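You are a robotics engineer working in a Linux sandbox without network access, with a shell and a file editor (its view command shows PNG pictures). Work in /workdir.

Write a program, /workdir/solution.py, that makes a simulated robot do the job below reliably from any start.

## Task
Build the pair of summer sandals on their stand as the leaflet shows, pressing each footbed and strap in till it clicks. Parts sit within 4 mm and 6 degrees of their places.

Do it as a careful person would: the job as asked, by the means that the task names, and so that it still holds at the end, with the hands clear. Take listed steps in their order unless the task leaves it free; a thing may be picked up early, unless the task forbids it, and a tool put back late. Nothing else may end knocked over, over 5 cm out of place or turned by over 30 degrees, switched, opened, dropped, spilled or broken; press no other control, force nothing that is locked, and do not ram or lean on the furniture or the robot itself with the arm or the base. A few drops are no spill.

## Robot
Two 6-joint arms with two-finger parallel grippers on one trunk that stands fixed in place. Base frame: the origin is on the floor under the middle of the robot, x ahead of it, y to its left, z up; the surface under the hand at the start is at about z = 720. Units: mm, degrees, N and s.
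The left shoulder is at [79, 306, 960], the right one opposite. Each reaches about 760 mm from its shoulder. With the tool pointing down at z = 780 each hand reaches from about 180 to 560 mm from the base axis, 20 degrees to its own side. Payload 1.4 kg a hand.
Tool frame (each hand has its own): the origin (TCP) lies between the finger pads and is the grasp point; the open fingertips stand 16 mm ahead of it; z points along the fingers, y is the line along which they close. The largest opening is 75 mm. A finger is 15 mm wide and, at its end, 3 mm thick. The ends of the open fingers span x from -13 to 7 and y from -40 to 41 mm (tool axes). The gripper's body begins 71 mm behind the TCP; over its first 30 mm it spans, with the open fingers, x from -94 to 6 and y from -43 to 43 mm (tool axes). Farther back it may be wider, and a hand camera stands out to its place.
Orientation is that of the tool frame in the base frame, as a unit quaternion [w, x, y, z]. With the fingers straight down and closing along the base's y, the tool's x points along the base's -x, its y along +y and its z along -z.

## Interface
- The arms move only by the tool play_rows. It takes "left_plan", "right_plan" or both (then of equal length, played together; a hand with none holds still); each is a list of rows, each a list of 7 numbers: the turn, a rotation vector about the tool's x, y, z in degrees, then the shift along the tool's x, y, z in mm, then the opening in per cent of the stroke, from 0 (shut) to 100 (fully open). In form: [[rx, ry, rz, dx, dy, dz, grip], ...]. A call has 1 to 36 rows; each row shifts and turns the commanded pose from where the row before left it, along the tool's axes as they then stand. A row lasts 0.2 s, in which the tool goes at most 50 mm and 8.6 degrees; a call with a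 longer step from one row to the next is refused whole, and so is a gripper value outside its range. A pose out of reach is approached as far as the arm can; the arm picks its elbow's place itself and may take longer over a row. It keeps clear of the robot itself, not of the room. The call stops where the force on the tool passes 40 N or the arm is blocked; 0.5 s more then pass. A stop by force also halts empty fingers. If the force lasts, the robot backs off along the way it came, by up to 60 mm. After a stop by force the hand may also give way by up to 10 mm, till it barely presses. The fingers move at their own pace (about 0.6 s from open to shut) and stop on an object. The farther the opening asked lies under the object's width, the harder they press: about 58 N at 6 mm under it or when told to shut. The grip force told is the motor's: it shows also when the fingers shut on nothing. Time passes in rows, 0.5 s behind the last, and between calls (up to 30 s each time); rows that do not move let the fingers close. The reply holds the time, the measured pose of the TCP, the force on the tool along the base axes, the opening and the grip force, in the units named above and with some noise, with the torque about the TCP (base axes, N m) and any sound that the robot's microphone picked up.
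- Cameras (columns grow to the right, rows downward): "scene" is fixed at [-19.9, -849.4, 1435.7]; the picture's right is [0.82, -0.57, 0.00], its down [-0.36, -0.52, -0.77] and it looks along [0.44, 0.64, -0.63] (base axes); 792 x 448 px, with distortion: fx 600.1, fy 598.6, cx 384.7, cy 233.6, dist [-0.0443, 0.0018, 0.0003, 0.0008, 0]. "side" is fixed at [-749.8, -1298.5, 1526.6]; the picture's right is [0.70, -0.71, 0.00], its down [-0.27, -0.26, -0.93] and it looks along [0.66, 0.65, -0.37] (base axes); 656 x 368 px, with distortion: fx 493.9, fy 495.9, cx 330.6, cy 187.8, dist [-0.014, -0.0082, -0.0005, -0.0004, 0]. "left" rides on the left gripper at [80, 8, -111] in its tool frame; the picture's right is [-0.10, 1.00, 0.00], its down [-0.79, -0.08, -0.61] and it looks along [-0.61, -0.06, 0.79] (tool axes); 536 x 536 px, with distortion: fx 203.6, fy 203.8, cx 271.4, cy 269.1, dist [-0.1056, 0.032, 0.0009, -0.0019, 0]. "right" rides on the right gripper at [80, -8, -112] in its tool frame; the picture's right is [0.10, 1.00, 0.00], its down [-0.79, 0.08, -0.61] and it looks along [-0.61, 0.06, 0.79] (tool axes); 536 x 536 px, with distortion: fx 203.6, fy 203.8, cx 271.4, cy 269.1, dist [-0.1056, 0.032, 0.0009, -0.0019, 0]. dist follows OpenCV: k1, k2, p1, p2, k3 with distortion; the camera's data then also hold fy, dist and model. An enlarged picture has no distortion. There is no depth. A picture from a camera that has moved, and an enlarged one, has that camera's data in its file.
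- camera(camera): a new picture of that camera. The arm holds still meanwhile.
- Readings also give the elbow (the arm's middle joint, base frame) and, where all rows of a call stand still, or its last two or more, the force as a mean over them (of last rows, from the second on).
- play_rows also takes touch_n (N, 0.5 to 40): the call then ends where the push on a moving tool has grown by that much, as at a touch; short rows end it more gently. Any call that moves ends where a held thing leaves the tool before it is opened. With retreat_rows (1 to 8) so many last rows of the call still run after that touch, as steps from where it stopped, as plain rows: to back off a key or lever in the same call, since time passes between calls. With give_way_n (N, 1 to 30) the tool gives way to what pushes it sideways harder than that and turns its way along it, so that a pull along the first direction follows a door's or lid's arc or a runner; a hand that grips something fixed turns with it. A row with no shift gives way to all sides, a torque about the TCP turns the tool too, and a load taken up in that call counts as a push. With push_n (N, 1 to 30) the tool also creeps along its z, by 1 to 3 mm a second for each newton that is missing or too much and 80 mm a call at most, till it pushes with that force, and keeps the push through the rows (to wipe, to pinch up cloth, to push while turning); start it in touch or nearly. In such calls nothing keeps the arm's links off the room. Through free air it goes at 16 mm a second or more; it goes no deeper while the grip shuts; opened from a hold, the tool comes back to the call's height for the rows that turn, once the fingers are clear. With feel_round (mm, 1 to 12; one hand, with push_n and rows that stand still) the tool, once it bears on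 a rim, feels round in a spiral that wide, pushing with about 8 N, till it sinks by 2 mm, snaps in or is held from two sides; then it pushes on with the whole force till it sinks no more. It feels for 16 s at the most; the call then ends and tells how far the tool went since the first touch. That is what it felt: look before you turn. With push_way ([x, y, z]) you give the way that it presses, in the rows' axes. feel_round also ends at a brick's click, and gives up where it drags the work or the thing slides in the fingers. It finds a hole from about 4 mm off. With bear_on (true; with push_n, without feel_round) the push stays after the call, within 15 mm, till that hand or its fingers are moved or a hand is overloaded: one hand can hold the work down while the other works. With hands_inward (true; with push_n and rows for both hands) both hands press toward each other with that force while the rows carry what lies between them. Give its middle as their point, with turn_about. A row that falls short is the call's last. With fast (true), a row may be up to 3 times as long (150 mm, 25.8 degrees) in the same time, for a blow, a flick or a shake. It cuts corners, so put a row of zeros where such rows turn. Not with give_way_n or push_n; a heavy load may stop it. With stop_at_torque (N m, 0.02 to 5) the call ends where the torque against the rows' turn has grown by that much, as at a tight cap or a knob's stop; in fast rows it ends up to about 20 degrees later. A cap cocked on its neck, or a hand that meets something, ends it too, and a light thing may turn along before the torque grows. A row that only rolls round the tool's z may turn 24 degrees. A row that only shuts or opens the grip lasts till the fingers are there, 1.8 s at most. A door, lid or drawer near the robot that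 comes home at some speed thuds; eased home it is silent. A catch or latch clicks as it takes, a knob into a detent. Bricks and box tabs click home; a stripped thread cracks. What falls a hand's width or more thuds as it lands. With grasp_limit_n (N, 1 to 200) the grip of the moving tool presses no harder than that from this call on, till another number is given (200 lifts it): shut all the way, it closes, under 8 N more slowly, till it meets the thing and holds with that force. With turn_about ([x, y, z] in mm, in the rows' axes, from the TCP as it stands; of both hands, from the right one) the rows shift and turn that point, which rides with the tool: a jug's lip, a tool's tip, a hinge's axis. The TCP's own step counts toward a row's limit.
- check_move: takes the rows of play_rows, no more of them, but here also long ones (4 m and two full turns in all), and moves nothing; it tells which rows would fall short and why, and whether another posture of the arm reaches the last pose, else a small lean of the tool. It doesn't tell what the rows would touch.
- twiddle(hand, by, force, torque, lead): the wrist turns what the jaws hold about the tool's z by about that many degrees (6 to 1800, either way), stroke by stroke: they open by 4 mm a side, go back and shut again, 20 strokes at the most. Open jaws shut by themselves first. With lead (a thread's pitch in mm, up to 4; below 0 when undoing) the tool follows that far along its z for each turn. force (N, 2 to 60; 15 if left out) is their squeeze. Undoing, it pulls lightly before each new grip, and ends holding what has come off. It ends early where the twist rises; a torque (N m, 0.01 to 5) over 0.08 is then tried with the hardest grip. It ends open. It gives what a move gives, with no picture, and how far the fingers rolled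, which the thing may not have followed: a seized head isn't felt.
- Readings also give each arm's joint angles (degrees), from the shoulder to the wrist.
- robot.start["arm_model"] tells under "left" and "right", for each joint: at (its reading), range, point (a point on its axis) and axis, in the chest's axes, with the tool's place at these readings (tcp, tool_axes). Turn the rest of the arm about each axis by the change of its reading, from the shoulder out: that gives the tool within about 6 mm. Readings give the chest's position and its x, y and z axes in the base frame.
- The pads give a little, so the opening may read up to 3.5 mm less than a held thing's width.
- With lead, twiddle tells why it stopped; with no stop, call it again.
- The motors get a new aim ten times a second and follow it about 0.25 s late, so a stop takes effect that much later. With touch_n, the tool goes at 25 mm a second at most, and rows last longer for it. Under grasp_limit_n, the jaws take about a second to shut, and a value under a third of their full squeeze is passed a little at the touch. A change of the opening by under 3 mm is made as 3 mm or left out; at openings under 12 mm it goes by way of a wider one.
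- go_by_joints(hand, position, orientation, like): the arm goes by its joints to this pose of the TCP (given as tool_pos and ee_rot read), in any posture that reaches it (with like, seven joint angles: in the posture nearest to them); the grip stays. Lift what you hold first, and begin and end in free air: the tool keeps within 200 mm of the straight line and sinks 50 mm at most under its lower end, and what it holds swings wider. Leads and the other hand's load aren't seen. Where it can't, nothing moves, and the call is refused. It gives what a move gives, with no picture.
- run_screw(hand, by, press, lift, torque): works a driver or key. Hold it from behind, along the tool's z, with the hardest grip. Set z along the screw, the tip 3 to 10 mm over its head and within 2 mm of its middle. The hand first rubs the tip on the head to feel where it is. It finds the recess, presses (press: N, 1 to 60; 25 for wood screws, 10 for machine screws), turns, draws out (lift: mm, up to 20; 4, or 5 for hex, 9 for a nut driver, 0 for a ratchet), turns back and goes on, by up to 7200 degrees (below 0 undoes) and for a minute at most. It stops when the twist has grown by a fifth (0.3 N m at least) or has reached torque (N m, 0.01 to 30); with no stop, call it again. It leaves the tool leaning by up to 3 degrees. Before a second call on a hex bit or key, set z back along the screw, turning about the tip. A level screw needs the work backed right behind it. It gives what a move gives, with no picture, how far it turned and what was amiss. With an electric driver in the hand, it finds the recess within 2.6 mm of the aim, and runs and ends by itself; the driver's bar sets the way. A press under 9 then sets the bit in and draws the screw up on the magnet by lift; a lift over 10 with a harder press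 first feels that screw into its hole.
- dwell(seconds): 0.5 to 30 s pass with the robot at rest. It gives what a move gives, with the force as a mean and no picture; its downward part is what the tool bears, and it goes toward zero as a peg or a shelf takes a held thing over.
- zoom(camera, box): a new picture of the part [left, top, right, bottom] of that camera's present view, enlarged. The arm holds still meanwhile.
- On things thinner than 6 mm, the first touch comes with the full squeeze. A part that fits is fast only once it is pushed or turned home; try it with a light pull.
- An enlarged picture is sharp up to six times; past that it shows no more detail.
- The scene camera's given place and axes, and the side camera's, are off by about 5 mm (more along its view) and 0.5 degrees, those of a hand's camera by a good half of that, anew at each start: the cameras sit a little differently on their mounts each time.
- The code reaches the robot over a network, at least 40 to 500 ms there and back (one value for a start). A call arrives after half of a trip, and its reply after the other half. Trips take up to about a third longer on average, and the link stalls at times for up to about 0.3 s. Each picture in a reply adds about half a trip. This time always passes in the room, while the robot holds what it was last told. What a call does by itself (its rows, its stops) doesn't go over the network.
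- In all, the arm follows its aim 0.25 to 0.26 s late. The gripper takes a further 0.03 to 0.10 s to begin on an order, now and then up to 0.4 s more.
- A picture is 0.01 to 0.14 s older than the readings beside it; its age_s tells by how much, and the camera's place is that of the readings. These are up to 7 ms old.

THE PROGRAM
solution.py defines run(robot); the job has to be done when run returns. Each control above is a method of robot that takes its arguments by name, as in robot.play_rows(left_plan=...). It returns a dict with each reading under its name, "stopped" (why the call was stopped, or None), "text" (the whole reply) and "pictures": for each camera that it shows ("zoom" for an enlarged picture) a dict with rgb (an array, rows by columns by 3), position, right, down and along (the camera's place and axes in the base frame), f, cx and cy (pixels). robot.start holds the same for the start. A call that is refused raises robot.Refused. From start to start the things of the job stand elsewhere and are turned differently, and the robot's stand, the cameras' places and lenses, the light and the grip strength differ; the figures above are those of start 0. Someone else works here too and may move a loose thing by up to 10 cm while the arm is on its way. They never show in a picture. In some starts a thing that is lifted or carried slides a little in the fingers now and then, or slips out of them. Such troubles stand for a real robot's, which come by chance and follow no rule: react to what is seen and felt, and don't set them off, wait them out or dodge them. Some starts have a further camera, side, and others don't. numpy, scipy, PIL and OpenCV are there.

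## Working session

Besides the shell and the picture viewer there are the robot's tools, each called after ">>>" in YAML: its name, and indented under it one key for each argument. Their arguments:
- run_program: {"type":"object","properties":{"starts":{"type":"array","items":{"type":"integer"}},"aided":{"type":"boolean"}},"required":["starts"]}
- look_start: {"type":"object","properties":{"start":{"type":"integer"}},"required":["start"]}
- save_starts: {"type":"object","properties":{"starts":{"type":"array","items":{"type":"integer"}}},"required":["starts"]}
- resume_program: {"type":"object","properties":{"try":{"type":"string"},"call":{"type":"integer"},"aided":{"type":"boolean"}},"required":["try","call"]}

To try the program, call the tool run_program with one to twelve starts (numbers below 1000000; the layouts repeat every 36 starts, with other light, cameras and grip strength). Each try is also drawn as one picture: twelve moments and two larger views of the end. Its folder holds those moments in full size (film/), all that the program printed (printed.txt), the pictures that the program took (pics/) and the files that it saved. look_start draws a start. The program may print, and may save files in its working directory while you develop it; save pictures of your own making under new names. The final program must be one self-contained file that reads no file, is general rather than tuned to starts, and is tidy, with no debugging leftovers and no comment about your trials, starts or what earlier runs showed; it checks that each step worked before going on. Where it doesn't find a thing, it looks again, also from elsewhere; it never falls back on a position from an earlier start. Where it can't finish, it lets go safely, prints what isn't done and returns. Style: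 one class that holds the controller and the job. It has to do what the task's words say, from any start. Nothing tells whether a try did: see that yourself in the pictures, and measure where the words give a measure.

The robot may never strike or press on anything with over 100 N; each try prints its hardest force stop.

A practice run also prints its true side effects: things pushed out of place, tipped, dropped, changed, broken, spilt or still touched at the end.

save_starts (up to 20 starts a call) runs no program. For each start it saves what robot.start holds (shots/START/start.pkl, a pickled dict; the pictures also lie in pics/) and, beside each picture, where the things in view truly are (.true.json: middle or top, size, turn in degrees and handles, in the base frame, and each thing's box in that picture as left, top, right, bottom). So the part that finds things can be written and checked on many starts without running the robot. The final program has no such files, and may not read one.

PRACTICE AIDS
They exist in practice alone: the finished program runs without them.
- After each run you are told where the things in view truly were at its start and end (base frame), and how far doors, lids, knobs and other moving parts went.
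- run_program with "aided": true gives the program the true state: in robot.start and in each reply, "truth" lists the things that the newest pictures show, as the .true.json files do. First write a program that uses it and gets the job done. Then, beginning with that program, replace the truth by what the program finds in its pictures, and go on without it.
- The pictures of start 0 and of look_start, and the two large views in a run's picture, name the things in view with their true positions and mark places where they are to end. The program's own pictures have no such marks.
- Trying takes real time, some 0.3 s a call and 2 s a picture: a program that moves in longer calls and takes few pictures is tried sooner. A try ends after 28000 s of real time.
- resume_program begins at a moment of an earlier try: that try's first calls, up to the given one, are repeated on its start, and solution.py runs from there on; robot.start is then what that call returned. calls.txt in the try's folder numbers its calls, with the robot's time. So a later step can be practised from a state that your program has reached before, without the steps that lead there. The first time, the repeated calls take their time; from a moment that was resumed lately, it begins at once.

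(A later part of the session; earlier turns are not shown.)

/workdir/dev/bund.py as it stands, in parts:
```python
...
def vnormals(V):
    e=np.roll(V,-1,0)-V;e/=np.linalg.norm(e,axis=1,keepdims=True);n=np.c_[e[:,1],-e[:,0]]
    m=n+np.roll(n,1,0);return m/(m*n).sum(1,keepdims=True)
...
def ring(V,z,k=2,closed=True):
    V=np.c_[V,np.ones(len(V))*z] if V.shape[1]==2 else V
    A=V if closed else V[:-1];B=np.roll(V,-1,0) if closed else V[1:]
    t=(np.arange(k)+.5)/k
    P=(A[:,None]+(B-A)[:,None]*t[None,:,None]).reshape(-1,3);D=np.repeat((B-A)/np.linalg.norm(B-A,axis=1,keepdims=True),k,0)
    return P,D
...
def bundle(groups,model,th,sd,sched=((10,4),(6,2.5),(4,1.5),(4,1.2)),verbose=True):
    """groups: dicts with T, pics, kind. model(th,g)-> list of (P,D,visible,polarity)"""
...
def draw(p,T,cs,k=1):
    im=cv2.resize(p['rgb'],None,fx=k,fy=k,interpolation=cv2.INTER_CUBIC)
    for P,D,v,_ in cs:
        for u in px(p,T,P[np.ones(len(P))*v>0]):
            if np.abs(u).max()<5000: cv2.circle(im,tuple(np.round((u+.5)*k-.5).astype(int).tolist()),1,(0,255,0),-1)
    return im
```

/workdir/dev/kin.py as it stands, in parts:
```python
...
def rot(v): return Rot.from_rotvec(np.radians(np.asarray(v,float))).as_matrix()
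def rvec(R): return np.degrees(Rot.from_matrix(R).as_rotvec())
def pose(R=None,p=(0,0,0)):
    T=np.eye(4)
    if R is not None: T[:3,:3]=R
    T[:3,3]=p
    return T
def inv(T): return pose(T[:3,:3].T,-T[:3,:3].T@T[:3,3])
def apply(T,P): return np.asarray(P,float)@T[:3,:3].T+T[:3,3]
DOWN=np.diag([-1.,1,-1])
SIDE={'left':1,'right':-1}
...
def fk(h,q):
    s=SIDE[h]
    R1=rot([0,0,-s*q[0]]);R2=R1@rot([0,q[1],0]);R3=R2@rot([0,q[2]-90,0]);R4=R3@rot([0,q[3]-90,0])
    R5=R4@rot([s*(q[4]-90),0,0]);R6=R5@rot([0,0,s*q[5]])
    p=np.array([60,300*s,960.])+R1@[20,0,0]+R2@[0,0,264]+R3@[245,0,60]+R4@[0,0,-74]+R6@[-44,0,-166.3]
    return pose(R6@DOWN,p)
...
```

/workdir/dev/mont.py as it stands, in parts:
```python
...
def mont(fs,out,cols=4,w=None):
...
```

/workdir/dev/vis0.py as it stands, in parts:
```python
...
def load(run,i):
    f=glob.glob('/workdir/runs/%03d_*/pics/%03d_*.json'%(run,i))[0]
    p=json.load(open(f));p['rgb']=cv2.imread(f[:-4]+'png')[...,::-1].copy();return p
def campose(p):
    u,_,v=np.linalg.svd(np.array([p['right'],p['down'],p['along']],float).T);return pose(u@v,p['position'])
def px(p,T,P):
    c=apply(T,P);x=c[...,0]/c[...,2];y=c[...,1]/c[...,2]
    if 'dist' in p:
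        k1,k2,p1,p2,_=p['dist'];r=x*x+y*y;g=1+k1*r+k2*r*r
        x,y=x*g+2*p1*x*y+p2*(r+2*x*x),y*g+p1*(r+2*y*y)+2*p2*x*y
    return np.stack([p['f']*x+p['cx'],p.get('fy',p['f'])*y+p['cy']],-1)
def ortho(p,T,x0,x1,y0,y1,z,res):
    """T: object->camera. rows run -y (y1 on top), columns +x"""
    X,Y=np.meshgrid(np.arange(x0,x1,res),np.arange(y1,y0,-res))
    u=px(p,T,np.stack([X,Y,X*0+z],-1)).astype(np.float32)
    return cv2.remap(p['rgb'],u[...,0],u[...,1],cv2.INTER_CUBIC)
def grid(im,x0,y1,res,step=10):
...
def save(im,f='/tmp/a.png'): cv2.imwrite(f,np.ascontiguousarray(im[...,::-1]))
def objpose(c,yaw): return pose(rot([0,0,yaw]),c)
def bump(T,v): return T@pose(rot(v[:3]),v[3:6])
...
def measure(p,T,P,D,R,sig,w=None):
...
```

```bash
cd /workdir/dev; cat > fit0.py <<'E'
from bund import *
def skew(v): return np.array([[0,-v[2],v[1]],[v[2],0,-v[0]],[-v[1],v[0],0.]])
def adj(T):
    """twist (deg, mm) in frame B -> frame A, T: B->A"""
    R=T[:3,:3];A=np.zeros((6,6));A[:3,:3]=R;A[3:,3:]=R;A[3:,:3]=skew(T[:3,3])@R*np.pi/180;return A
def twist(T): return np.r_[rvec(T[:3,:3]),T[:3,3]]
def field(p,s):
    k=('F',s)
    if k not in p:
        L=cv2.GaussianBlur(np.log(p['rgb'].astype(np.float32)+12),(0,0),s)
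        p[k]=np.stack([cv2.Sobel(L,-1,1,0),cv2.Sobel(L,-1,0,1)],-1)*(s*2.5/8)
    return p[k]
def score_many(p,Ts,P,D,W,s,c=.08):
    C=np.einsum('hij,nj->hni',Ts[:,:3,:3],P)+Ts[:,None,:3,3];t=np.einsum('hij,nj->hni',Ts[:,:3,:3],D)
    z=np.maximum(C[...,2:],5);u=C[...,:2]/z;t=t[...,:2]-u*t[...,2:];t/=np.linalg.norm(t,axis=-1,keepdims=True)+1e-9
    u=u*p['f']+[p['cx'],p['cy']];H,Wd=p['rgb'].shape[:2]
    ok=(u[...,0]>0)&(u[...,1]>0)&(u[...,0]<Wd-1)&(u[...,1]<H-1)
    G=field(p,s)[np.clip(u[...,1]+.5,0,H-1).astype(int),np.clip(u[...,0]+.5,0,Wd-1).astype(int)]
    g=np.einsum('hnck,nc->hnk',G,W);gn=g[...,1]*t[...,0]-g[...,0]*t[...,1];gt=g[...,0]*t[...,0]+g[...,1]*t[...,1]
    return (ok*np.maximum(0,gn-np.abs(gt))/(np.hypot(gn,gt)+c)).sum(1)
def twists(T,d):
    M=np.tile(np.eye(4),(len(d),1,1));M[:,:3,:3]=Rot.from_rotvec(np.radians(d[:,:3])).as_matrix();M[:,:3,3]=d[:,3:];return M
def search(p,T,P,D,W,sd=(2.5,2.5,2.5,5,5,5),seed=0):
    rng=np.random.default_rng(seed);d=rng.normal(size=(1500,6))*sd
    for s,k in((8,.35),(6,.2),(4,.1),(3,.06),(2,.03),(1.5,.02)):
        sc=score_many(p,twists(T,d)@T,P,D,W,s)-.5*((d/sd)**2).sum(1)*.5
        top=d[np.argsort(-sc)[:20]];d=np.r_[top,np.repeat(top,20,0)+rng.normal(size=(400,6))*sd*k]
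    return twists(T,top[:1])[0]@T
E
cat > m2.py <<'E'
from fit0 import *
import pickle
V=np.load('Vprint.npy');VN=vnormals(V)
SQ=np.array([[-131,-131],[131,-131],[131,131],[-131,131.]])
def stand(th,g):
    cs=[]
    for s in(1,-1):
        P,D=ring(((V+VN*th[:40,None]+[65,0])*[s,1])[::s],12,2);cs.append((P,D,1,(.33,.33,.33)))
    P,D=ring(SQ,th[40],16);cam=inv(g['T'])[:3,3];far=((cam-P)*np.c_[D[:,1],-D[:,0],0*D[:,0]]).sum(1)<-30
    cs.append((P,D,far*1.,(-.7,0,.7)))
    P,D=ring(SQ,th[41],16);cs.append((P,D,(((cam-P)*np.c_[D[:,1],-D[:,0],0*D[:,0]]).sum(1)>30)*.3,(-.7,0,.7)))
    return cs
th=np.r_[np.zeros(40),11.3,0]
if __name__=='__main__':
  out={};ims=[]
  for s in (7,20,10,15):
    log,mount,TR=pickle.load(open(f'/workdir/runs/008_start{s}/log.pkl','rb'))
    for e in log:
        t=e['thing']
        if t['name']!='sandal stand': continue
        p=e['pic'];O=objpose([*t['centre'][:2],729],t['yaw']);g=dict(T=inv(campose(p))@O,pics=[p])
        cs=stand(th,g);P,D,W=[np.concatenate(x) for x in zip(*[(c[0][np.ones(len(c[0]))*c[2]>0],c[1][np.ones(len(c[0]))*c[2]>0],np.tile(c[3],(int((np.ones(len(c[0]))*c[2]>0).sum()),1))) for c in cs])]
        g['T']=search(p,g['T'],P,D,W,(2.5,2.5,2.5,5,5,5) if e['q'] is not None else (.5,.5,.5,5,5,8))
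        bundle([g],stand,th,th*0,((6,2.5),(4,1.5)),False)
        sc=score_many(p,g['T'][None],P,D,W,1)[0]/len(P)
        Cw=O@inv(g['T']);out[s,e['k']]=dict(cam=e['cam'],q=e['q'],tool=e['tool'],Cr=campose(p),Cw=Cw,sc=sc,T=g['T'])
        if s==7 and e['cam']=='left' or s==20 and e['cam']=='right' : print(s,e['cam'],e['q'],'%.2f'%sc,Cw[:3,3]-p['position'],rvec(Cw[:3,:3]@campose(p)[:3,:3].T))
        if e['k']%5==0: ims.append(draw(p,g['T'],stand(th,g)))
        for k in list(p):
            if isinstance(k,tuple) or k=='L': del p[k]
  pickle.dump(out,open('views.pkl','wb'))
  from mont import mont
  mont(ims[:18],'/tmp/a.png',6,300)
E
time python3 m2.py
```

```text
7 left [ 7.5 42.9 71.6 64.2 73.4 28.1] 0.55 [-10.47  -3.77   2.31] [ 0.89 -0.98  2.76]
7 left [30.5 37.  52.1 63.5 91.2 17.7] 0.59 [-15.33  -6.79  -1.92] [-0.37 -1.39  2.71]
7 left [ 40.3  38.2  70.1  51.2 104.7  60.8] 0.64 [-11.    -8.61  -4.99] [-0.64 -2.22  2.69]
7 left [ 41.2  40.6  76.5  40.6 111.  106.3] 0.62 [-5.2  -9.14 -0.37] [-0.83 -2.21  2.59]
7 left [ 59.4  44.8  50.   76.7 124.4  91.2] 0.64 [-10.05 -12.78  -8.11] [-1.3  -2.76  2.12]
7 left [ 60.5  49.5  45.1  62.2 116.2  24.6] 0.56 [-14.81  -4.89  -9.94] [-1.19 -1.82  2.4 ]
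7 left [ 58.4  27.3  81.1  54.6 104.  -44.3] 0.63 [-13.7   2.1  -0.2] [-0.42 -1.68  2.69]
7 left [ 38.1  23.3  93.3  25.8 109.1 -12.6] 0.61 [-16.18  -1.19  -3.22] [-1.26 -1.36  2.2 ]
7 left [ 53.   17.6  98.4  19.2 128.9 -37.9] 0.62 [-16.45   2.44  -4.28] [-1.8  -1.47  2.03]
7 left [ 59.9  28.6 102.4   0.8 125.   29.3] 0.50 [-12.11  -3.13  -9.57] [-1.69 -1.25  1.89]
7 left [ 57.3  28.8 105.9   4.9 121.6  34.7] 0.58 [-13.78  -3.78  -7.82] [-1.61 -1.45  1.81]
7 left [ 13.2  28.  118.1 -18.5  56.6  64.9] 0.53 [-14.07  -4.58   2.16] [-0.88 -0.02  2.14]
7 left [  3.9   6.  134.2   9.9  57.2  43.3] 0.58 [-13.82  -5.16   2.7 ] [-0.28 -0.29  2.39]
7 left [  8.2   0.5 117.7  29.3  62.6 -54.9] 0.52 [-14.55   6.29   1.34] [-0.05 -0.1   2.64]
7 left [ 32.9 -10.1 146.   -0.5  77.8 -88.5] 0.57 [-10.37   9.24   3.16] [-0.38 -0.3   2.78]
7 left [19.6 56.8 31.6 85.3 68.5 -8. ] 0.60 [-12.13  -1.37   1.67] [ 0.98 -0.69  2.44]
20 right [-12.4  11.3 102.9  71.2  73.4   9.2] 0.66 [ 1.66 -4.49 -4.73] [ 1.39 -0.21  2.25]
20 right [-15.1  23.5  99.5  73.4  60.7  18.7] 0.68 [ 1.32 -3.72 -5.57] [ 1.77 -1.12  1.94]
20 right [-14.2  -2.8 117.4  66.1  58.2  29.3] 0.69 [ 0.23 -2.53 -5.14] [ 1.04 -0.83  2.07]
20 right [ -2.1  -0.7 123.   35.7  70.5  53.8] 0.61 [-0.63 -4.66 -6.45] [0.05 0.09 2.48]
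20 right [ -4.5 -15.6 139.   17.9  59.7  82.6] 0.66 [-0.44 -0.78 -8.71] [-0.79 -0.38  2.28]
20 right [ 14.8  -4.1 119.7  31.6  78.7 -45.8] 0.68 [ 6.24 -0.84 -4.05] [-1.36  0.66  2.32]
20 right [ 19.9  -1.9 127.4  28.5  71.2 -99.9] 0.63 [ 3.76  3.72 -5.59] [-1.27  0.05  2.16]
20 right [ 43.9 -10.3 144.4   8.4  85.8 -64.6] 0.48 [ 6.32  2.2  -4.38] [-2.55 -0.13  2.26]
20 right [ 39.   -4.8 140.7  -0.4 107.3 -32.8] 0.60 [ 7.77 -1.74 -2.16] [-3.08  0.96  2.4 ]
20 right [ 45.4  -1.3 135.    8.6 116.   -3. ] 0.57 [ 7.71 -6.5  -1.96] [-3.06  1.21  2.29]
20 right [ 55.1  14.4 115.4  28.   94.6  -0.1] 0.44 [ 9.34 -4.14 -4.34] [-2.4   0.45  2.6 ]
20 right [ 46.1   5.6  97.2  63.2 111.    4.1] 0.70 [ 7.36 -3.73 -2.53] [-2.07  1.89  2.54]
20 right [34.3 39.  70.6 63.5 96.1  2.9] 0.58 [ 8.41 -3.48 -3.25] [-1.07  1.97  2.79]
20 right [15.5 22.2 74.  74.  97.3  6.6] 0.67 [ 4.61 -4.72 -2.44] [-0.15  1.93  2.71]
20 right [ 4.1 11.  99.6 75.  73.7 76. ] 0.67 [-1.97 -3.42 -4.28] [1.28 0.   2.42]
20 right [-16.1  46.4  62.   79.2  69.  -16.3] 0.68 [ 4.7  -3.07 -6.26] [ 1.45 -0.31  2.43]
real	0m56.944s
user	0m56.153s
sys	0m0.780s
```

View /tmp/a.png

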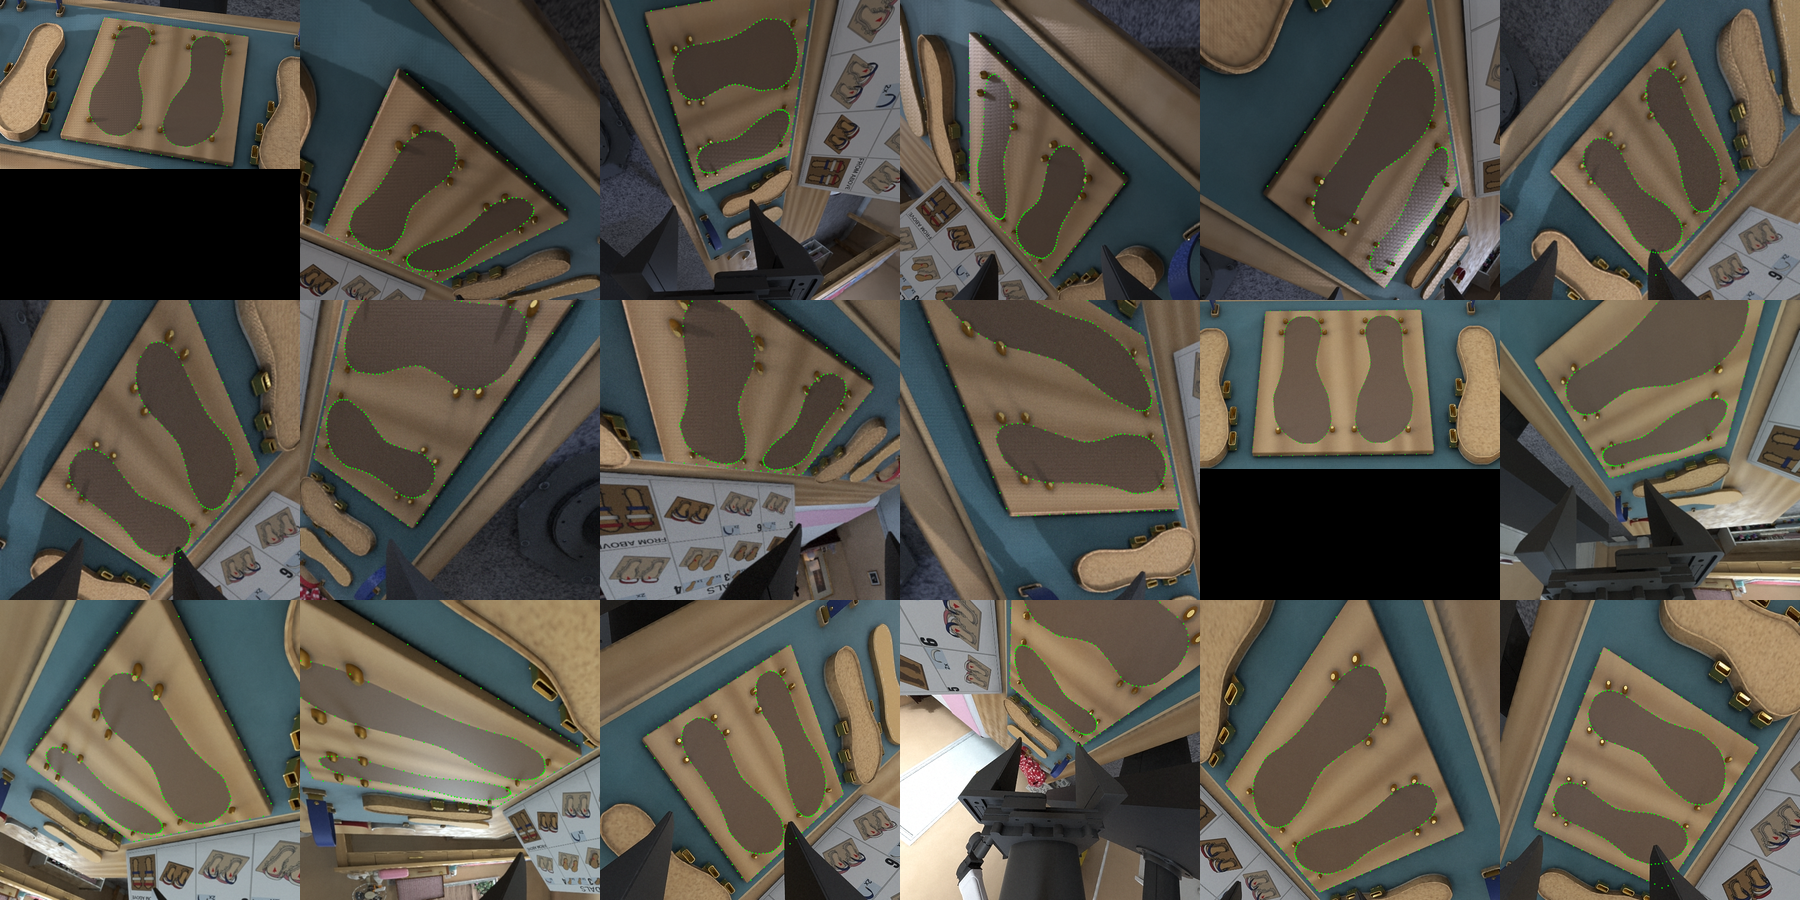

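```bash
cd /workdir/dev; cat > m3.py <<'E'
from fit0 import *
import pickle
O=pickle.load(open('views.pkl','rb'))
def frames(h,q):
    s=SIDE[h]
    R1=rot([0,0,-s*q[0]]);R2=R1@rot([0,q[1],0]);R3=R2@rot([0,q[2]-90,0]);R4=R3@rot([0,q[3]-90,0])
    R5=R4@rot([s*(q[4]-90),0,0]);R6=R5@rot([0,0,s*q[5]])
    p1=np.array([60,300*s,960.]);p2=p1+R1@[20,0,0];p3=p2+R2@[0,0,264];p4=p3+R3@[245,0,60];p5=p4+R4@[0,0,-74]
    ax=[np.array([0,0,-s*1.]),R1[:,1],R1[:,1],R1[:,1],s*R4[:,0],s*R5[:,2]]
    return [pose(R,p) for R,p in zip((R1,R2,R3,R4,R5,R6),(p1,p2,p3,p4,p5,p5))],ax
def grav(h,q):
    F,ax=frames(h,q)
    ms=[(1,1.2,[0,0,130]),(2,.9,[120,0,50]),(3,.45,[20,0,-55]),(4,.4,[0,0,-15]),(5,.7,[-3,0,-75])]
    return np.array([sum(np.cross(apply(F[k],c)-F[j][:3,3],[0,0,-9.81*m])@ax[j] for k,m,c in ms if k>=j)/1000 for j in range(6)])
def cols(e,prev):
    h=e['cam'];q=e['q'];F,ax=frames(h,q);c=e['Cr'][:3,3];out={}
    def tw(a,p): return np.r_[a,np.cross(a,c-p)*np.pi/180]
    J=np.array([tw(a,f[:3,3]) for a,f in zip(ax,F)]).T
    def full(T): return np.array([tw(T[:3,i],T[:3,3]) for i in range(3)]+[np.r_[0,0,0,T[:3,i]] for i in range(3)]).T
    out['off']=J;out['mount']=full(e['Cr']);out['world']=full(pose(None,[450,-50,740]))[:,[2,3,4,5]]
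    g=grav(h,q);out['sag']=(J*g)[:,1:5];out['gain']=J*np.radians(q-[20,20,100,45,90,0])
    out['sin']=np.c_[J*np.sin(np.radians(q)),J*np.cos(np.radians(q))]
    out['dh']=np.concatenate([full(f) for f in F[:5]],1);out['base']=full(pose(None,[60,300*SIDE[h],960]))
    out['back']=J*np.sign(q-prev);out['gsign']=(J*np.tanh(g/.1))[:,3:5]
    return out
SD=dict(off=2,mount=np.array([.4,.4,.4,3,3,3]),world=np.array([.3,.4,.4,.3]),sag=.5,gain=1,sin=.7,dh=np.tile([.3,.3,.3,1,1,1],5),back=.2,gsign=.3,base=np.array([.5,.5,.5,2,2,2]))
for names in (['off','mount','world'],['off','mount','world','sag'],['off','mount','world','sag','back'],['off','mount','world','sag','gain'],['off','mount','world','sag','dh'],['off','mount','world','sag','gsign'],['off','mount','world','sag','dh','gain','back','gsign']):
  print(names)
  for s in (7,20,10,15):
    for h in SIDE:
        E=[e for k,e in O.items() if k[0]==s and e['cam']==h];A=[];b=[];prev=np.array([-45,0,95,80,90,0.])
        for e in E:
            c=cols(e,prev);prev=e['q'];A.append(np.concatenate([c[n]*SD[n] for n in names],1));b.append(np.r_[rvec(e['Cw'][:3,:3]@e['Cr'][:3,:3].T),e['Cw'][:3,3]-e['Cr'][:3,3]])
        A=np.array(A);b=np.array(b);w=1/np.array([.1,.1,.1,.6,.6,.6]);loo=[]
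        def solve(m):
            a=(A[m]*w[:,None]).reshape(-1,A.shape[2]);return np.linalg.solve(a.T@a+np.eye(a.shape[1]),a.T@(b[m]*w).ravel())
        for i in range(len(E)): loo.append(b[i]-A[i]@solve(np.arange(len(E))!=i))
        x=solve(np.ones(len(E),bool));loo=np.array(loo)
        print('  ',s,h,'loo',np.sqrt((loo**2).mean(0)), x[:6]*2 if len(names)==4 else '',np.r_[x[6:12]*SD['mount'],x[16:20]*.5] if len(names)==4 else '')
E
python3 m3.py
```

```text
['off', 'mount', 'world']
   7 left loo [0.33 0.24 0.32 1.82 1.56 2.87]  
   7 right loo [0.19 0.14 0.14 0.96 1.26 1.53]  
   20 left loo [0.28 0.24 0.37 1.77 1.16 2.35]  
   20 right loo [0.29 0.23 0.19 1.4  1.18 0.69]  
   10 left loo [1.69 1.05 1.54 4.37 4.02 3.55]  
   10 right loo [0.3  0.23 0.25 2.48 2.55 3.53]  
   15 left loo [0.16 0.2  0.24 1.27 0.77 1.35]  
   15 right loo [0.28 0.19 0.18 1.34 0.92 1.99]  
['off', 'mount', 'world', 'sag']
   7 left loo [0.3  0.22 0.35 1.83 1.53 2.58] [ 0.81 -0.91  0.5  -2.13  1.68  2.06] [-0.15 -0.22 -0.31  0.03 -0.95 -9.42  0.09  0.11  0.13 -0.86]
   7 right loo [0.2  0.1  0.14 1.02 1.18 1.26] [-0.21 -0.81  0.07 -1.61 -0.49  0.96] [-0.24  0.15  0.09  1.34  2.39 -5.34  0.06  0.19  0.07  0.17]
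   20 left loo [0.25 0.26 0.39 1.58 1.22 1.95] [-0.4  -0.14 -1.45 -0.41 -0.38 -0.07] [-0.08  0.01  0.23 -5.13 -0.73 -2.68  0.08  0.37 -0.   -0.51]
   20 right loo [0.24 0.16 0.22 1.09 1.12 0.86] [-0.57  0.18 -1.47  0.67 -0.54 -3.03] [ 0.28  0.38  0.02  1.13 -0.74  4.67  0.02  0.31  0.23 -0.83]
   10 left loo [1.69 1.17 1.35 4.5  4.52 4.05] [-1.32  0.71 -2.33  2.31 -1.25  0.53] [ 0.5   0.25  0.24  1.82 -2.12  5.51  0.05  0.13  0.18  4.01]
   10 right loo [0.33 0.26 0.26 2.52 3.07 3.23] [ 1.01 -2.08  4.24 -5.21  0.23  1.91] [-0.15  0.18  0.15  3.93  6.18 -4.28  0.11 -0.36  0.61 -0.34]
   15 left loo [0.17 0.2  0.25 1.33 0.72 1.4 ] [-0.33  0.09  0.99  0.79  0.52  1.46] [ 0.18 -0.06  0.01 -2.43 -0.42  1.66  0.02 -0.12 -0.01  0.31]
   15 right loo [0.26 0.15 0.19 1.36 0.9  2.2 ] [-0.33 -0.46  0.95 -1.   -1.31 -2.31] [-0.05  0.14  0.1  -1.12  2.81  2.1   0.05 -0.03  0.1  -0.37]
['off', 'mount', 'world', 'sag', 'back']
   7 left loo [0.33 0.26 0.35 1.87 1.43 2.66]  
   7 right loo [0.22 0.11 0.13 1.08 1.16 1.41]  
   20 left loo [0.3  0.26 0.41 1.67 1.15 2.01]  
   20 right loo [0.24 0.2  0.18 1.08 0.83 0.93]  
   10 left loo [1.81 1.11 1.5  4.82 4.81 3.93]  
   10 right loo [0.4  0.27 0.32 2.58 3.14 3.4 ]  
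   15 left loo [0.19 0.2  0.25 1.43 0.64 1.42]  
   15 right loo [0.3  0.19 0.19 1.3  0.74 2.34]  
['off', 'mount', 'world', 'sag', 'gain']
   7 left loo [0.28 0.25 0.36 1.77 1.32 2.73]  
   7 right loo [0.22 0.13 0.16 1.09 1.04 1.28]  
   20 left loo [0.26 0.25 0.43 1.4  1.31 1.91]  
   20 right loo [0.24 0.17 0.23 0.94 1.24 0.85]  
   10 left loo [1.54 1.16 1.25 4.82 4.98 4.12]  
   10 right loo [0.36 0.23 0.39 2.09 2.37 3.67]  
   15 left loo [0.2  0.23 0.25 1.44 0.82 1.89]  
   15 right loo [0.24 0.18 0.2  1.41 0.98 2.28]  
['off', 'mount', 'world', 'sag', 'dh']
   7 left loo [0.25 0.11 0.2  1.21 2.1  1.76]  
   7 right loo [0.21 0.08 0.12 1.   1.19 1.06]  
   20 left loo [0.26 0.17 0.14 1.05 1.06 1.75]  
   20 right loo [0.26 0.16 0.19 0.68 1.   0.5 ]  
   10 left loo [1.49 1.42 1.41 4.55 3.72 5.15]  
   10 right loo [0.32 0.23 0.2  1.93 2.76 2.21]  
   15 left loo [0.18 0.15 0.11 1.09 0.46 1.61]  
   15 right loo [0.22 0.14 0.14 1.01 1.03 1.18]  
['off', 'mount', 'world', 'sag', 'gsign']
   7 left loo [0.31 0.23 0.35 1.82 1.52 2.58]  
   7 right loo [0.2  0.1  0.14 1.02 1.18 1.26]  
   20 left loo [0.25 0.26 0.39 1.58 1.24 1.95]  
   20 right loo [0.23 0.15 0.23 1.09 1.15 0.84]  
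   10 left loo [1.71 1.19 1.35 4.5  4.54 4.1 ]  
   10 right loo [0.34 0.24 0.24 2.53 3.03 3.24]  
   15 left loo [0.16 0.2  0.25 1.33 0.72 1.39]  
   15 right loo [0.26 0.16 0.19 1.38 0.89 2.18]  
['off', 'mount', 'world', 'sag', 'dh', 'gain', 'back', 'gsign']
   7 left loo [0.26 0.19 0.2  1.15 1.54 1.93]  
   7 right loo [0.26 0.14 0.16 0.84 0.97 1.08]  
   20 left loo [0.33 0.18 0.16 1.08 1.11 1.89]  
   20 right loo [0.23 0.16 0.17 0.64 0.75 0.7 ]  
   10 left loo [1.42 1.09 1.26 5.5  4.15 4.98]  
   10 right loo [0.45 0.25 0.32 1.68 1.98 2.17]  
   15 left loo [0.23 0.2  0.11 1.3  0.54 1.9 ]  
   15 right loo [0.26 0.23 0.1  0.85 0.77 1.12]  
```

```bash
cd /workdir/dev; cat > m4.py <<'E'
from m2 import *
O=pickle.load(open('views.pkl','rb'));G=[]
for s in (7,20,10,15):
    log,mount,TR=pickle.load(open(f'/workdir/runs/008_start{s}/log.pkl','rb'))
    for e in log:
        if (s,e['k']) in O and O[s,e['k']]['sc']>.3: G.append(dict(T=O[s,e['k']]['T'],pics=[e['pic']],key=(s,e['k']),O=objpose([*e['thing']['centre'][:2],729],e['thing']['yaw']),cam=e['cam']))
    del log
print(len(G),sorted(round(float(o['sc']),2) for o in O.values())[:10])
th=bundle(G,stand,th,np.r_[np.ones(40),1,1],((4,1.5),),False)
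print(th)
np.save('Vprint2.npy',V+VN*th[:40,None])
# intrinsics check
for s in (7,20,10,15):
  for cam in ('left','right'):
    gs=[g for g in G if g['key'][0]==s and g['cam']==cam];A=np.zeros((3,3));b=np.zeros(3);rr=[]
    for g in gs:
        p=g['pics'][0];cs=stand(th,g)[:2];ms=[measure(p,g['T'],c[0],c[1],4,1.5,c[3]) for c in cs];a,n,w=[np.concatenate(x) for x in zip(*ms)];P=np.concatenate([c[0] for c in cs])
        def res(v):
            q=dict(f=p['f']*(1+v[6]/100),cx=p['cx']+v[7]*p['f']/203,cy=p['cy']+v[8]*p['f']/203);return ((px(q,bump(g['T'],v),P)-a)*n).sum(1)
        r=res(np.zeros(9));J=np.array([(res(e*1e-3)-r)/1e-3 for e in np.eye(9)]).T;w=w/(1+(r/.4)**2)
        H=J.T@(J*w[:,None]);gg=-J.T@(w*r);K=H[6:,:6]@np.linalg.inv(H[:6,:6]);A+=H[6:,6:]-K@H[:6,6:];b+=gg[6:]-K@gg[:6];rr.append(np.median(np.abs(r[w>0])))
    print(s,cam,'df%,dcx,dcy',np.linalg.solve(A,b),'+-',.2*np.sqrt(np.diag(np.linalg.inv(A))),np.median(rr))
for g in G: O[g['key']].update(T=g['T'],Cw=g['O']@inv(g['T']))
pickle.dump({k:o for k,o in O.items() if o['sc']>.3},open('views.pkl','wb'))
E
time python3 m4.py;  python3 m3.py | sed -n '10,18p;37,45p'
```

```text
129 [0.16, 0.17, 0.18, 0.43, 0.44, 0.45, 0.47, 0.47, 0.48, 0.48]
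[-0.7  -0.78 -0.73 -0.71 -0.64 -0.65 -0.54 -0.65 -0.59 -0.58 -0.58 -0.61 -0.68 -0.66 -0.61 -0.84 -0.71 -0.65 -0.75 -0.65 -0.58 -0.46 -0.24 -0.19 -0.22  0.13  0.06  0.11
  0.1   0.14  0.14  0.13  0.18  0.07  0.18  0.27 -0.02 -0.08 -0.21 -0.35 11.03  0.72]
7 left df%,dcx,dcy [-0.04 -0.17 -0.03] +- [0.03 0.06 0.1 ] 0.10618439430073262
7 right df%,dcx,dcy [-0.2  -0.29 -0.59] +- [0.04 0.07 0.09] 0.15696997963492879
20 left df%,dcx,dcy [-0.27 -0.19 -0.53] +- [0.04 0.07 0.13] 0.1090718073375001
20 right df%,dcx,dcy [-0.04 -0.13 -0.28] +- [0.04 0.06 0.09] 0.091354881512967
10 left df%,dcx,dcy [-0.09 -0.3  -0.31] +- [0.04 0.06 0.11] 0.09955039945863142
10 right df%,dcx,dcy [-0.08 -0.23 -0.28] +- [0.03 0.05 0.09] 0.09046842091173102
15 left df%,dcx,dcy [-0.13 -0.29 -0.38] +- [0.04 0.06 0.13] 0.14693204711109417
15 right df%,dcx,dcy [-0.15 -0.31 -0.17] +- [0.03 0.05 0.09] 0.09856738977305879
['off', 'mount', 'world', 'sag']
   7 left loo [0.32 0.25 0.35 1.79 1.62 2.62] [ 0.84 -1.02  0.2  -2.19  1.7   2.07] [-0.15 -0.21 -0.32  0.19 -1.61 -7.82  0.09  0.2   0.09 -0.88]
   7 right loo [0.17 0.1  0.14 0.97 1.17 1.41] [-0.17 -0.87 -0.61 -1.65 -0.44  0.98] [-0.19  0.17  0.12  1.13  1.91 -3.89  0.05  0.34 -0.05  0.2 ]
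   20 left loo [0.24 0.25 0.42 1.57 1.34 2.09] [-0.34 -0.17 -1.68 -0.42 -0.3  -0.09] [-0.04 -0.04  0.17 -4.75 -1.27 -1.28  0.08  0.41  0.05 -0.4 ]
   20 right loo [0.22 0.15 0.24 1.28 1.26 1.04] [-0.52  0.02 -1.56  0.54 -0.47 -3.01] [ 0.32  0.41  0.05  1.1  -0.81  5.73  0.02  0.38  0.18 -0.84]
   10 left loo [0.13 0.12 0.15 0.88 1.22 1.83] [-1.16  0.11 -0.81  1.75 -1.43  0.78] [-0.05  0.17  0.    1.57 -0.95  6.89  0.05  0.11  0.28  0.31]
   10 right loo [0.3  0.25 0.28 2.63 2.73 3.41] [ 1.04 -2.24  3.84 -5.3   0.27  1.88] [-0.14  0.18  0.16  3.73  5.53 -3.04  0.11 -0.24  0.47 -0.36]
   15 left loo [0.15 0.18 0.26 1.28 0.68 1.58] [-0.25  0.34  0.8   0.68  0.64  1.51] [ 0.22 -0.09 -0.02 -2.3  -0.59  2.49  0.01 -0.09 -0.06  0.18]
   15 right loo [0.25 0.17 0.21 1.41 1.11 2.17] [-0.33 -0.59  1.06 -1.15 -1.31 -2.36] [-0.03  0.16  0.11 -1.19  2.43  3.45  0.06 -0.04  0.27 -0.4 ]
['off', 'mount', 'world', 'sag', 'dh']
   7 left loo [0.26 0.11 0.19 1.11 1.92 1.63]  
   7 right loo [0.19 0.08 0.13 0.79 0.9  0.93]  
   20 left loo [0.25 0.14 0.15 1.06 1.07 1.62]  
   20 right loo [0.23 0.14 0.21 0.77 1.19 0.58]  
   10 left loo [0.11 0.12 0.13 0.79 0.95 1.29]  
   10 right loo [0.29 0.21 0.19 1.87 2.31 2.35]  
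   15 left loo [0.16 0.12 0.11 1.09 0.43 1.82]  
   15 right loo [0.23 0.16 0.14 0.82 1.12 1.21]  
real	0m5.461s
user	0m5.073s
sys	0m0.568s
```

```bash
cd /workdir/dev; sed -i "s/return np.stack(\[p\['f'\]\*x+p\['cx'\],p.get('fy',p\['f'\])\*y+p\['cy'\]\],-1)/return np.stack([p['f']*x+p['cx']-.5,p.get('fy',p['f'])*y+p['cy']-.5],-1)/" vis0.py; sed -i "s/u=u\*p\['f'\]+\[p\['cx'\],p\['cy'\]\]/u=u*p['f']+[p['cx']-.5,p['cy']-.5]/" fit0.py; sed -i "s/V=np.load('Vprint.npy')/V=np.load('Vprint2.npy')/; s/th=np.r_\[np.zeros(40),11.3,0\]/th=np.r_[np.zeros(40),11,.7]/" m2.py; python3 m4.py | head -6
cat > m5.py <<'E'
from fit0 import *
import pickle
src=open('m3.py').read().split('def cols')[0];exec(src)
def chain(h,q,x):
    s=SIDE[h];q=q+x['off']+x['sagq']
    L=[pose(rot([0,0,-s*q[0]]),[60,300*s,960.]),pose(rot([0,q[1],0]),[20,0,0]),pose(rot([0,q[2]-90,0]),[0,0,264]),pose(rot([0,q[3]-90,0]),[245,0,60]),pose(rot([s*(q[4]-90),0,0]),[0,0,-74]),pose(rot([0,0,s*q[5]]))]
    T=np.eye(4)
    for i,l in enumerate(L):
        if 'dh' in x: T=T@pose(None,l[:3,3]);T=bump(T,x['dh'][6*i:6*i+6])@pose(l[:3,:3])
        else: T=T@l
    return T@pose(DOWN,[-44,0,-166.3])
SD=dict(off=np.ones(6)*2,mount=np.array([.4,.4,.4,3,3,4]),world=np.array([.3,.4,.4,.3]),sag=np.ones(4)*.5,dh=np.tile([.3,.3,.3,1,1,1],6),back=np.ones(6)*.3,tilt=np.ones(2),gain=np.ones(6),gs=np.ones(3)*.3)
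Z=dict(off=np.zeros(6),sagq=np.zeros(6))
def model(e,x):
    h=e['cam'];x=dict(x);x['sagq']=np.zeros(6)
    if 'sag' in x: x['sagq'][1:5]=x['sag']*e['g'][1:5]
    if 'gs' in x: x['sagq'][3:5]+=x['gs'][:2]*np.tanh(e['g'][3:5]/.05)
    if 'back' in x: x['sagq']+=x['back']*e['dir']
    if 'gain' in x: x['sagq']+=x['gain']*np.radians(e['q']-[20,20,100,45,90,0])
    C=bump(chain(h,e['q'],x)@e['M'],x['mount']);W=pose(None,[450,-50,740])
    return bump(W,np.r_[x.get('tilt',[0,0]),x['world']])@inv(W)@C
for names in (['off','mount','world'],['off','mount','world','tilt'],['off','mount','world','tilt','sag'],['off','mount','world','tilt','sag','back'],['off','mount','world','tilt','sag','gain'],['off','mount','world','tilt','sag','dh']):
  print(names);allr=[]
  for s in (7,20,10,15):
    for h in SIDE:
        E=[e for k,e in O.items() if k[0]==s and e['cam']==h];prev=np.array([-45,0,95,80,90,0.])
        for e in E: e['g']=grav(h,e['q']);e['dir']=np.sign(e['q']-prev);prev=e['q'];e['M']=inv(fk(h,e['q']))@e['Cr']
        sd=np.concatenate([SD[n] for n in names]);cut=np.cumsum([len(SD[n]) for n in names])[:-1]
        un=lambda v:dict(zip(names,np.split(v*sd,cut)));w=1/np.array([.05,.05,.05,.3,.3,.3])
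        def err(v):
            x=un(v);return np.array([np.r_[rvec(e['Cw'][:3,:3]@C[:3,:3].T),e['Cw'][:3,3]-C[:3,3]] for e in E for C in [model(e,x)]])
        r=least_squares(lambda v:np.r_[(err(v)*w).ravel(),v],np.zeros(len(sd)),max_nfev=5);e_=err(r.x);allr.append(e_)
        if len(names)==5: print('  ',s,h,np.sqrt((e_**2).mean(0)),' '.join(str(v) for v in un(r.x).values()))
  print('  all',np.sqrt((np.concatenate(allr)**2).mean(0)))
E
time python3 m5.py
```

```text
129 [0.43, 0.44, 0.45, 0.47, 0.47, 0.48, 0.48, 0.48, 0.49, 0.49]
[-0.04 -0.06 -0.05 -0.05 -0.05 -0.05 -0.03 -0.04 -0.03 -0.03 -0.03 -0.03 -0.04 -0.04 -0.04 -0.07 -0.06 -0.05 -0.07 -0.03 -0.08 -0.04 -0.05 -0.   -0.03  0.01  0.01  0.02
  0.01  0.03  0.02  0.02  0.02  0.02  0.01  0.02  0.01  0.   -0.04 -0.04 10.97  0.81]
7 left df%,dcx,dcy [-0.06  0.13  0.2 ] +- [0.03 0.06 0.1 ] 0.11065270775531603
7 right df%,dcx,dcy [-0.2  -0.02 -0.38] +- [0.04 0.07 0.09] 0.15889077701455134
20 left df%,dcx,dcy [-0.29  0.11 -0.3 ] +- [0.04 0.07 0.13] 0.10723844528423736
['off', 'mount', 'world']
  all [0.22 0.18 0.24 1.47 1.39 2.05]
['off', 'mount', 'world', 'tilt']
  all [0.11 0.14 0.13 0.66 0.76 1.03]
['off', 'mount', 'world', 'tilt', 'sag']
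   7 left [0.06 0.11 0.13 0.49 0.68 0.67] [ 0.17 -0.4   1.06 -1.52  0.85  2.53] [ 0.15 -0.22 -0.4   1.18 -1.26 -6.76] [ 0.21 -0.49  0.31  1.35] [ 0.44 -1.39] [ 0.07 -0.06  0.33  0.36]
   7 right [0.07 0.05 0.1  0.36 0.69 0.35] [-0.48 -0.5   0.34 -0.96 -0.86  1.2 ] [-0.14  0.09  0.14  0.37  1.48 -2.82] [ 0.57 -1.08 -0.85  0.16] [-0.16 -0.76] [0.06 0.02 0.27 0.82]
   20 left [0.07 0.11 0.11 0.57 0.61 0.55] [-1.11  0.36  0.01  0.12 -1.55  0.43] [-0.09 -0.02  0.13 -4.18 -0.72 -1.06] [-1.07  1.07 -0.75  0.74] [ 0.61 -1.36] [0.06 0.   0.32 0.21]
   20 right [0.08 0.13 0.18 0.57 0.73 0.59] [-0.8   0.06 -0.92  0.75 -0.82 -2.71] [ 0.43  0.34  0.    0.02 -0.07  5.46] [0.44 4.06 2.52 0.01] [-0.3  -0.59] [ 0.04  0.26  0.21 -0.25]
   10 left [0.06 0.06 0.09 0.46 0.73 0.51] [-1.44  0.22 -0.44  1.64 -1.88  0.99] [ 0.05  0.17 -0.09  2.45 -0.48  6.83] [-1.16  1.42 -1.   -0.59] [ 0.4  -0.46] [0.02 0.11 0.24 0.57]
   10 right [0.1  0.14 0.15 1.07 0.92 1.11] [ 0.38 -1.11  3.45 -3.48 -0.41  2.49] [-0.16  0.1   0.07  3.05  5.03 -2.21] [-0.57 -3.38 -1.96  0.38] [-0.01 -1.69] [ 0.13 -0.54  0.89  1.32]
   15 left [0.07 0.12 0.06 0.51 0.42 0.45] [-0.82  0.32 -0.29  1.12 -0.3   2.05] [ 0.22  0.07  0.   -1.8  -1.01  2.27] [-0.46  1.2  -0.97 -0.04] [ 0.59 -1.04] [0.05 0.01 0.26 0.56]
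   15 right [0.06 0.09 0.11 0.46 0.7  0.31] [-0.89  0.11  0.15 -0.27 -2.03 -1.98] [-0.    0.06  0.03 -1.65  2.3   4.06] [0.71 0.98 0.46 0.25] [-0.33 -1.07] [ 0.05 -0.03  0.47  0.49]
  all [0.07 0.1  0.12 0.6  0.7  0.62]
['off', 'mount', 'world', 'tilt', 'sag', 'back']
  all [0.07 0.1  0.08 0.57 0.56 0.58]
['off', 'mount', 'world', 'tilt', 'sag', 'gain']
  all [0.07 0.1  0.11 0.57 0.66 0.52]
['off', 'mount', 'world', 'tilt', 'sag', 'dh']
  all [0.05 0.07 0.1  0.47 0.5  0.35]
real	0m14.714s
user	0m18.149s
sys	0m0.032s
```

```bash
cd /workdir
cd dev; python3 -c "
from bund import *
import pickle
Ts=pickle.load(open('G7.pkl','rb'))
T=Ts[0];z=22
im=ortho(load(7,10),T,-70,70,-45,125,z,.15)
im2=ortho(load(7,44),Ts[4],-70,70,-45,125,z,.15)
print(inv(T)[:3,3],inv(Ts[4])[:3,3])
save(np.hstack([grid(im,-70,125,.15),grid(im2,-70,125,.15)]))
"
```

```text
[-21.29   2.28 271.73] [ -4.51  -3.81 280.01]
```

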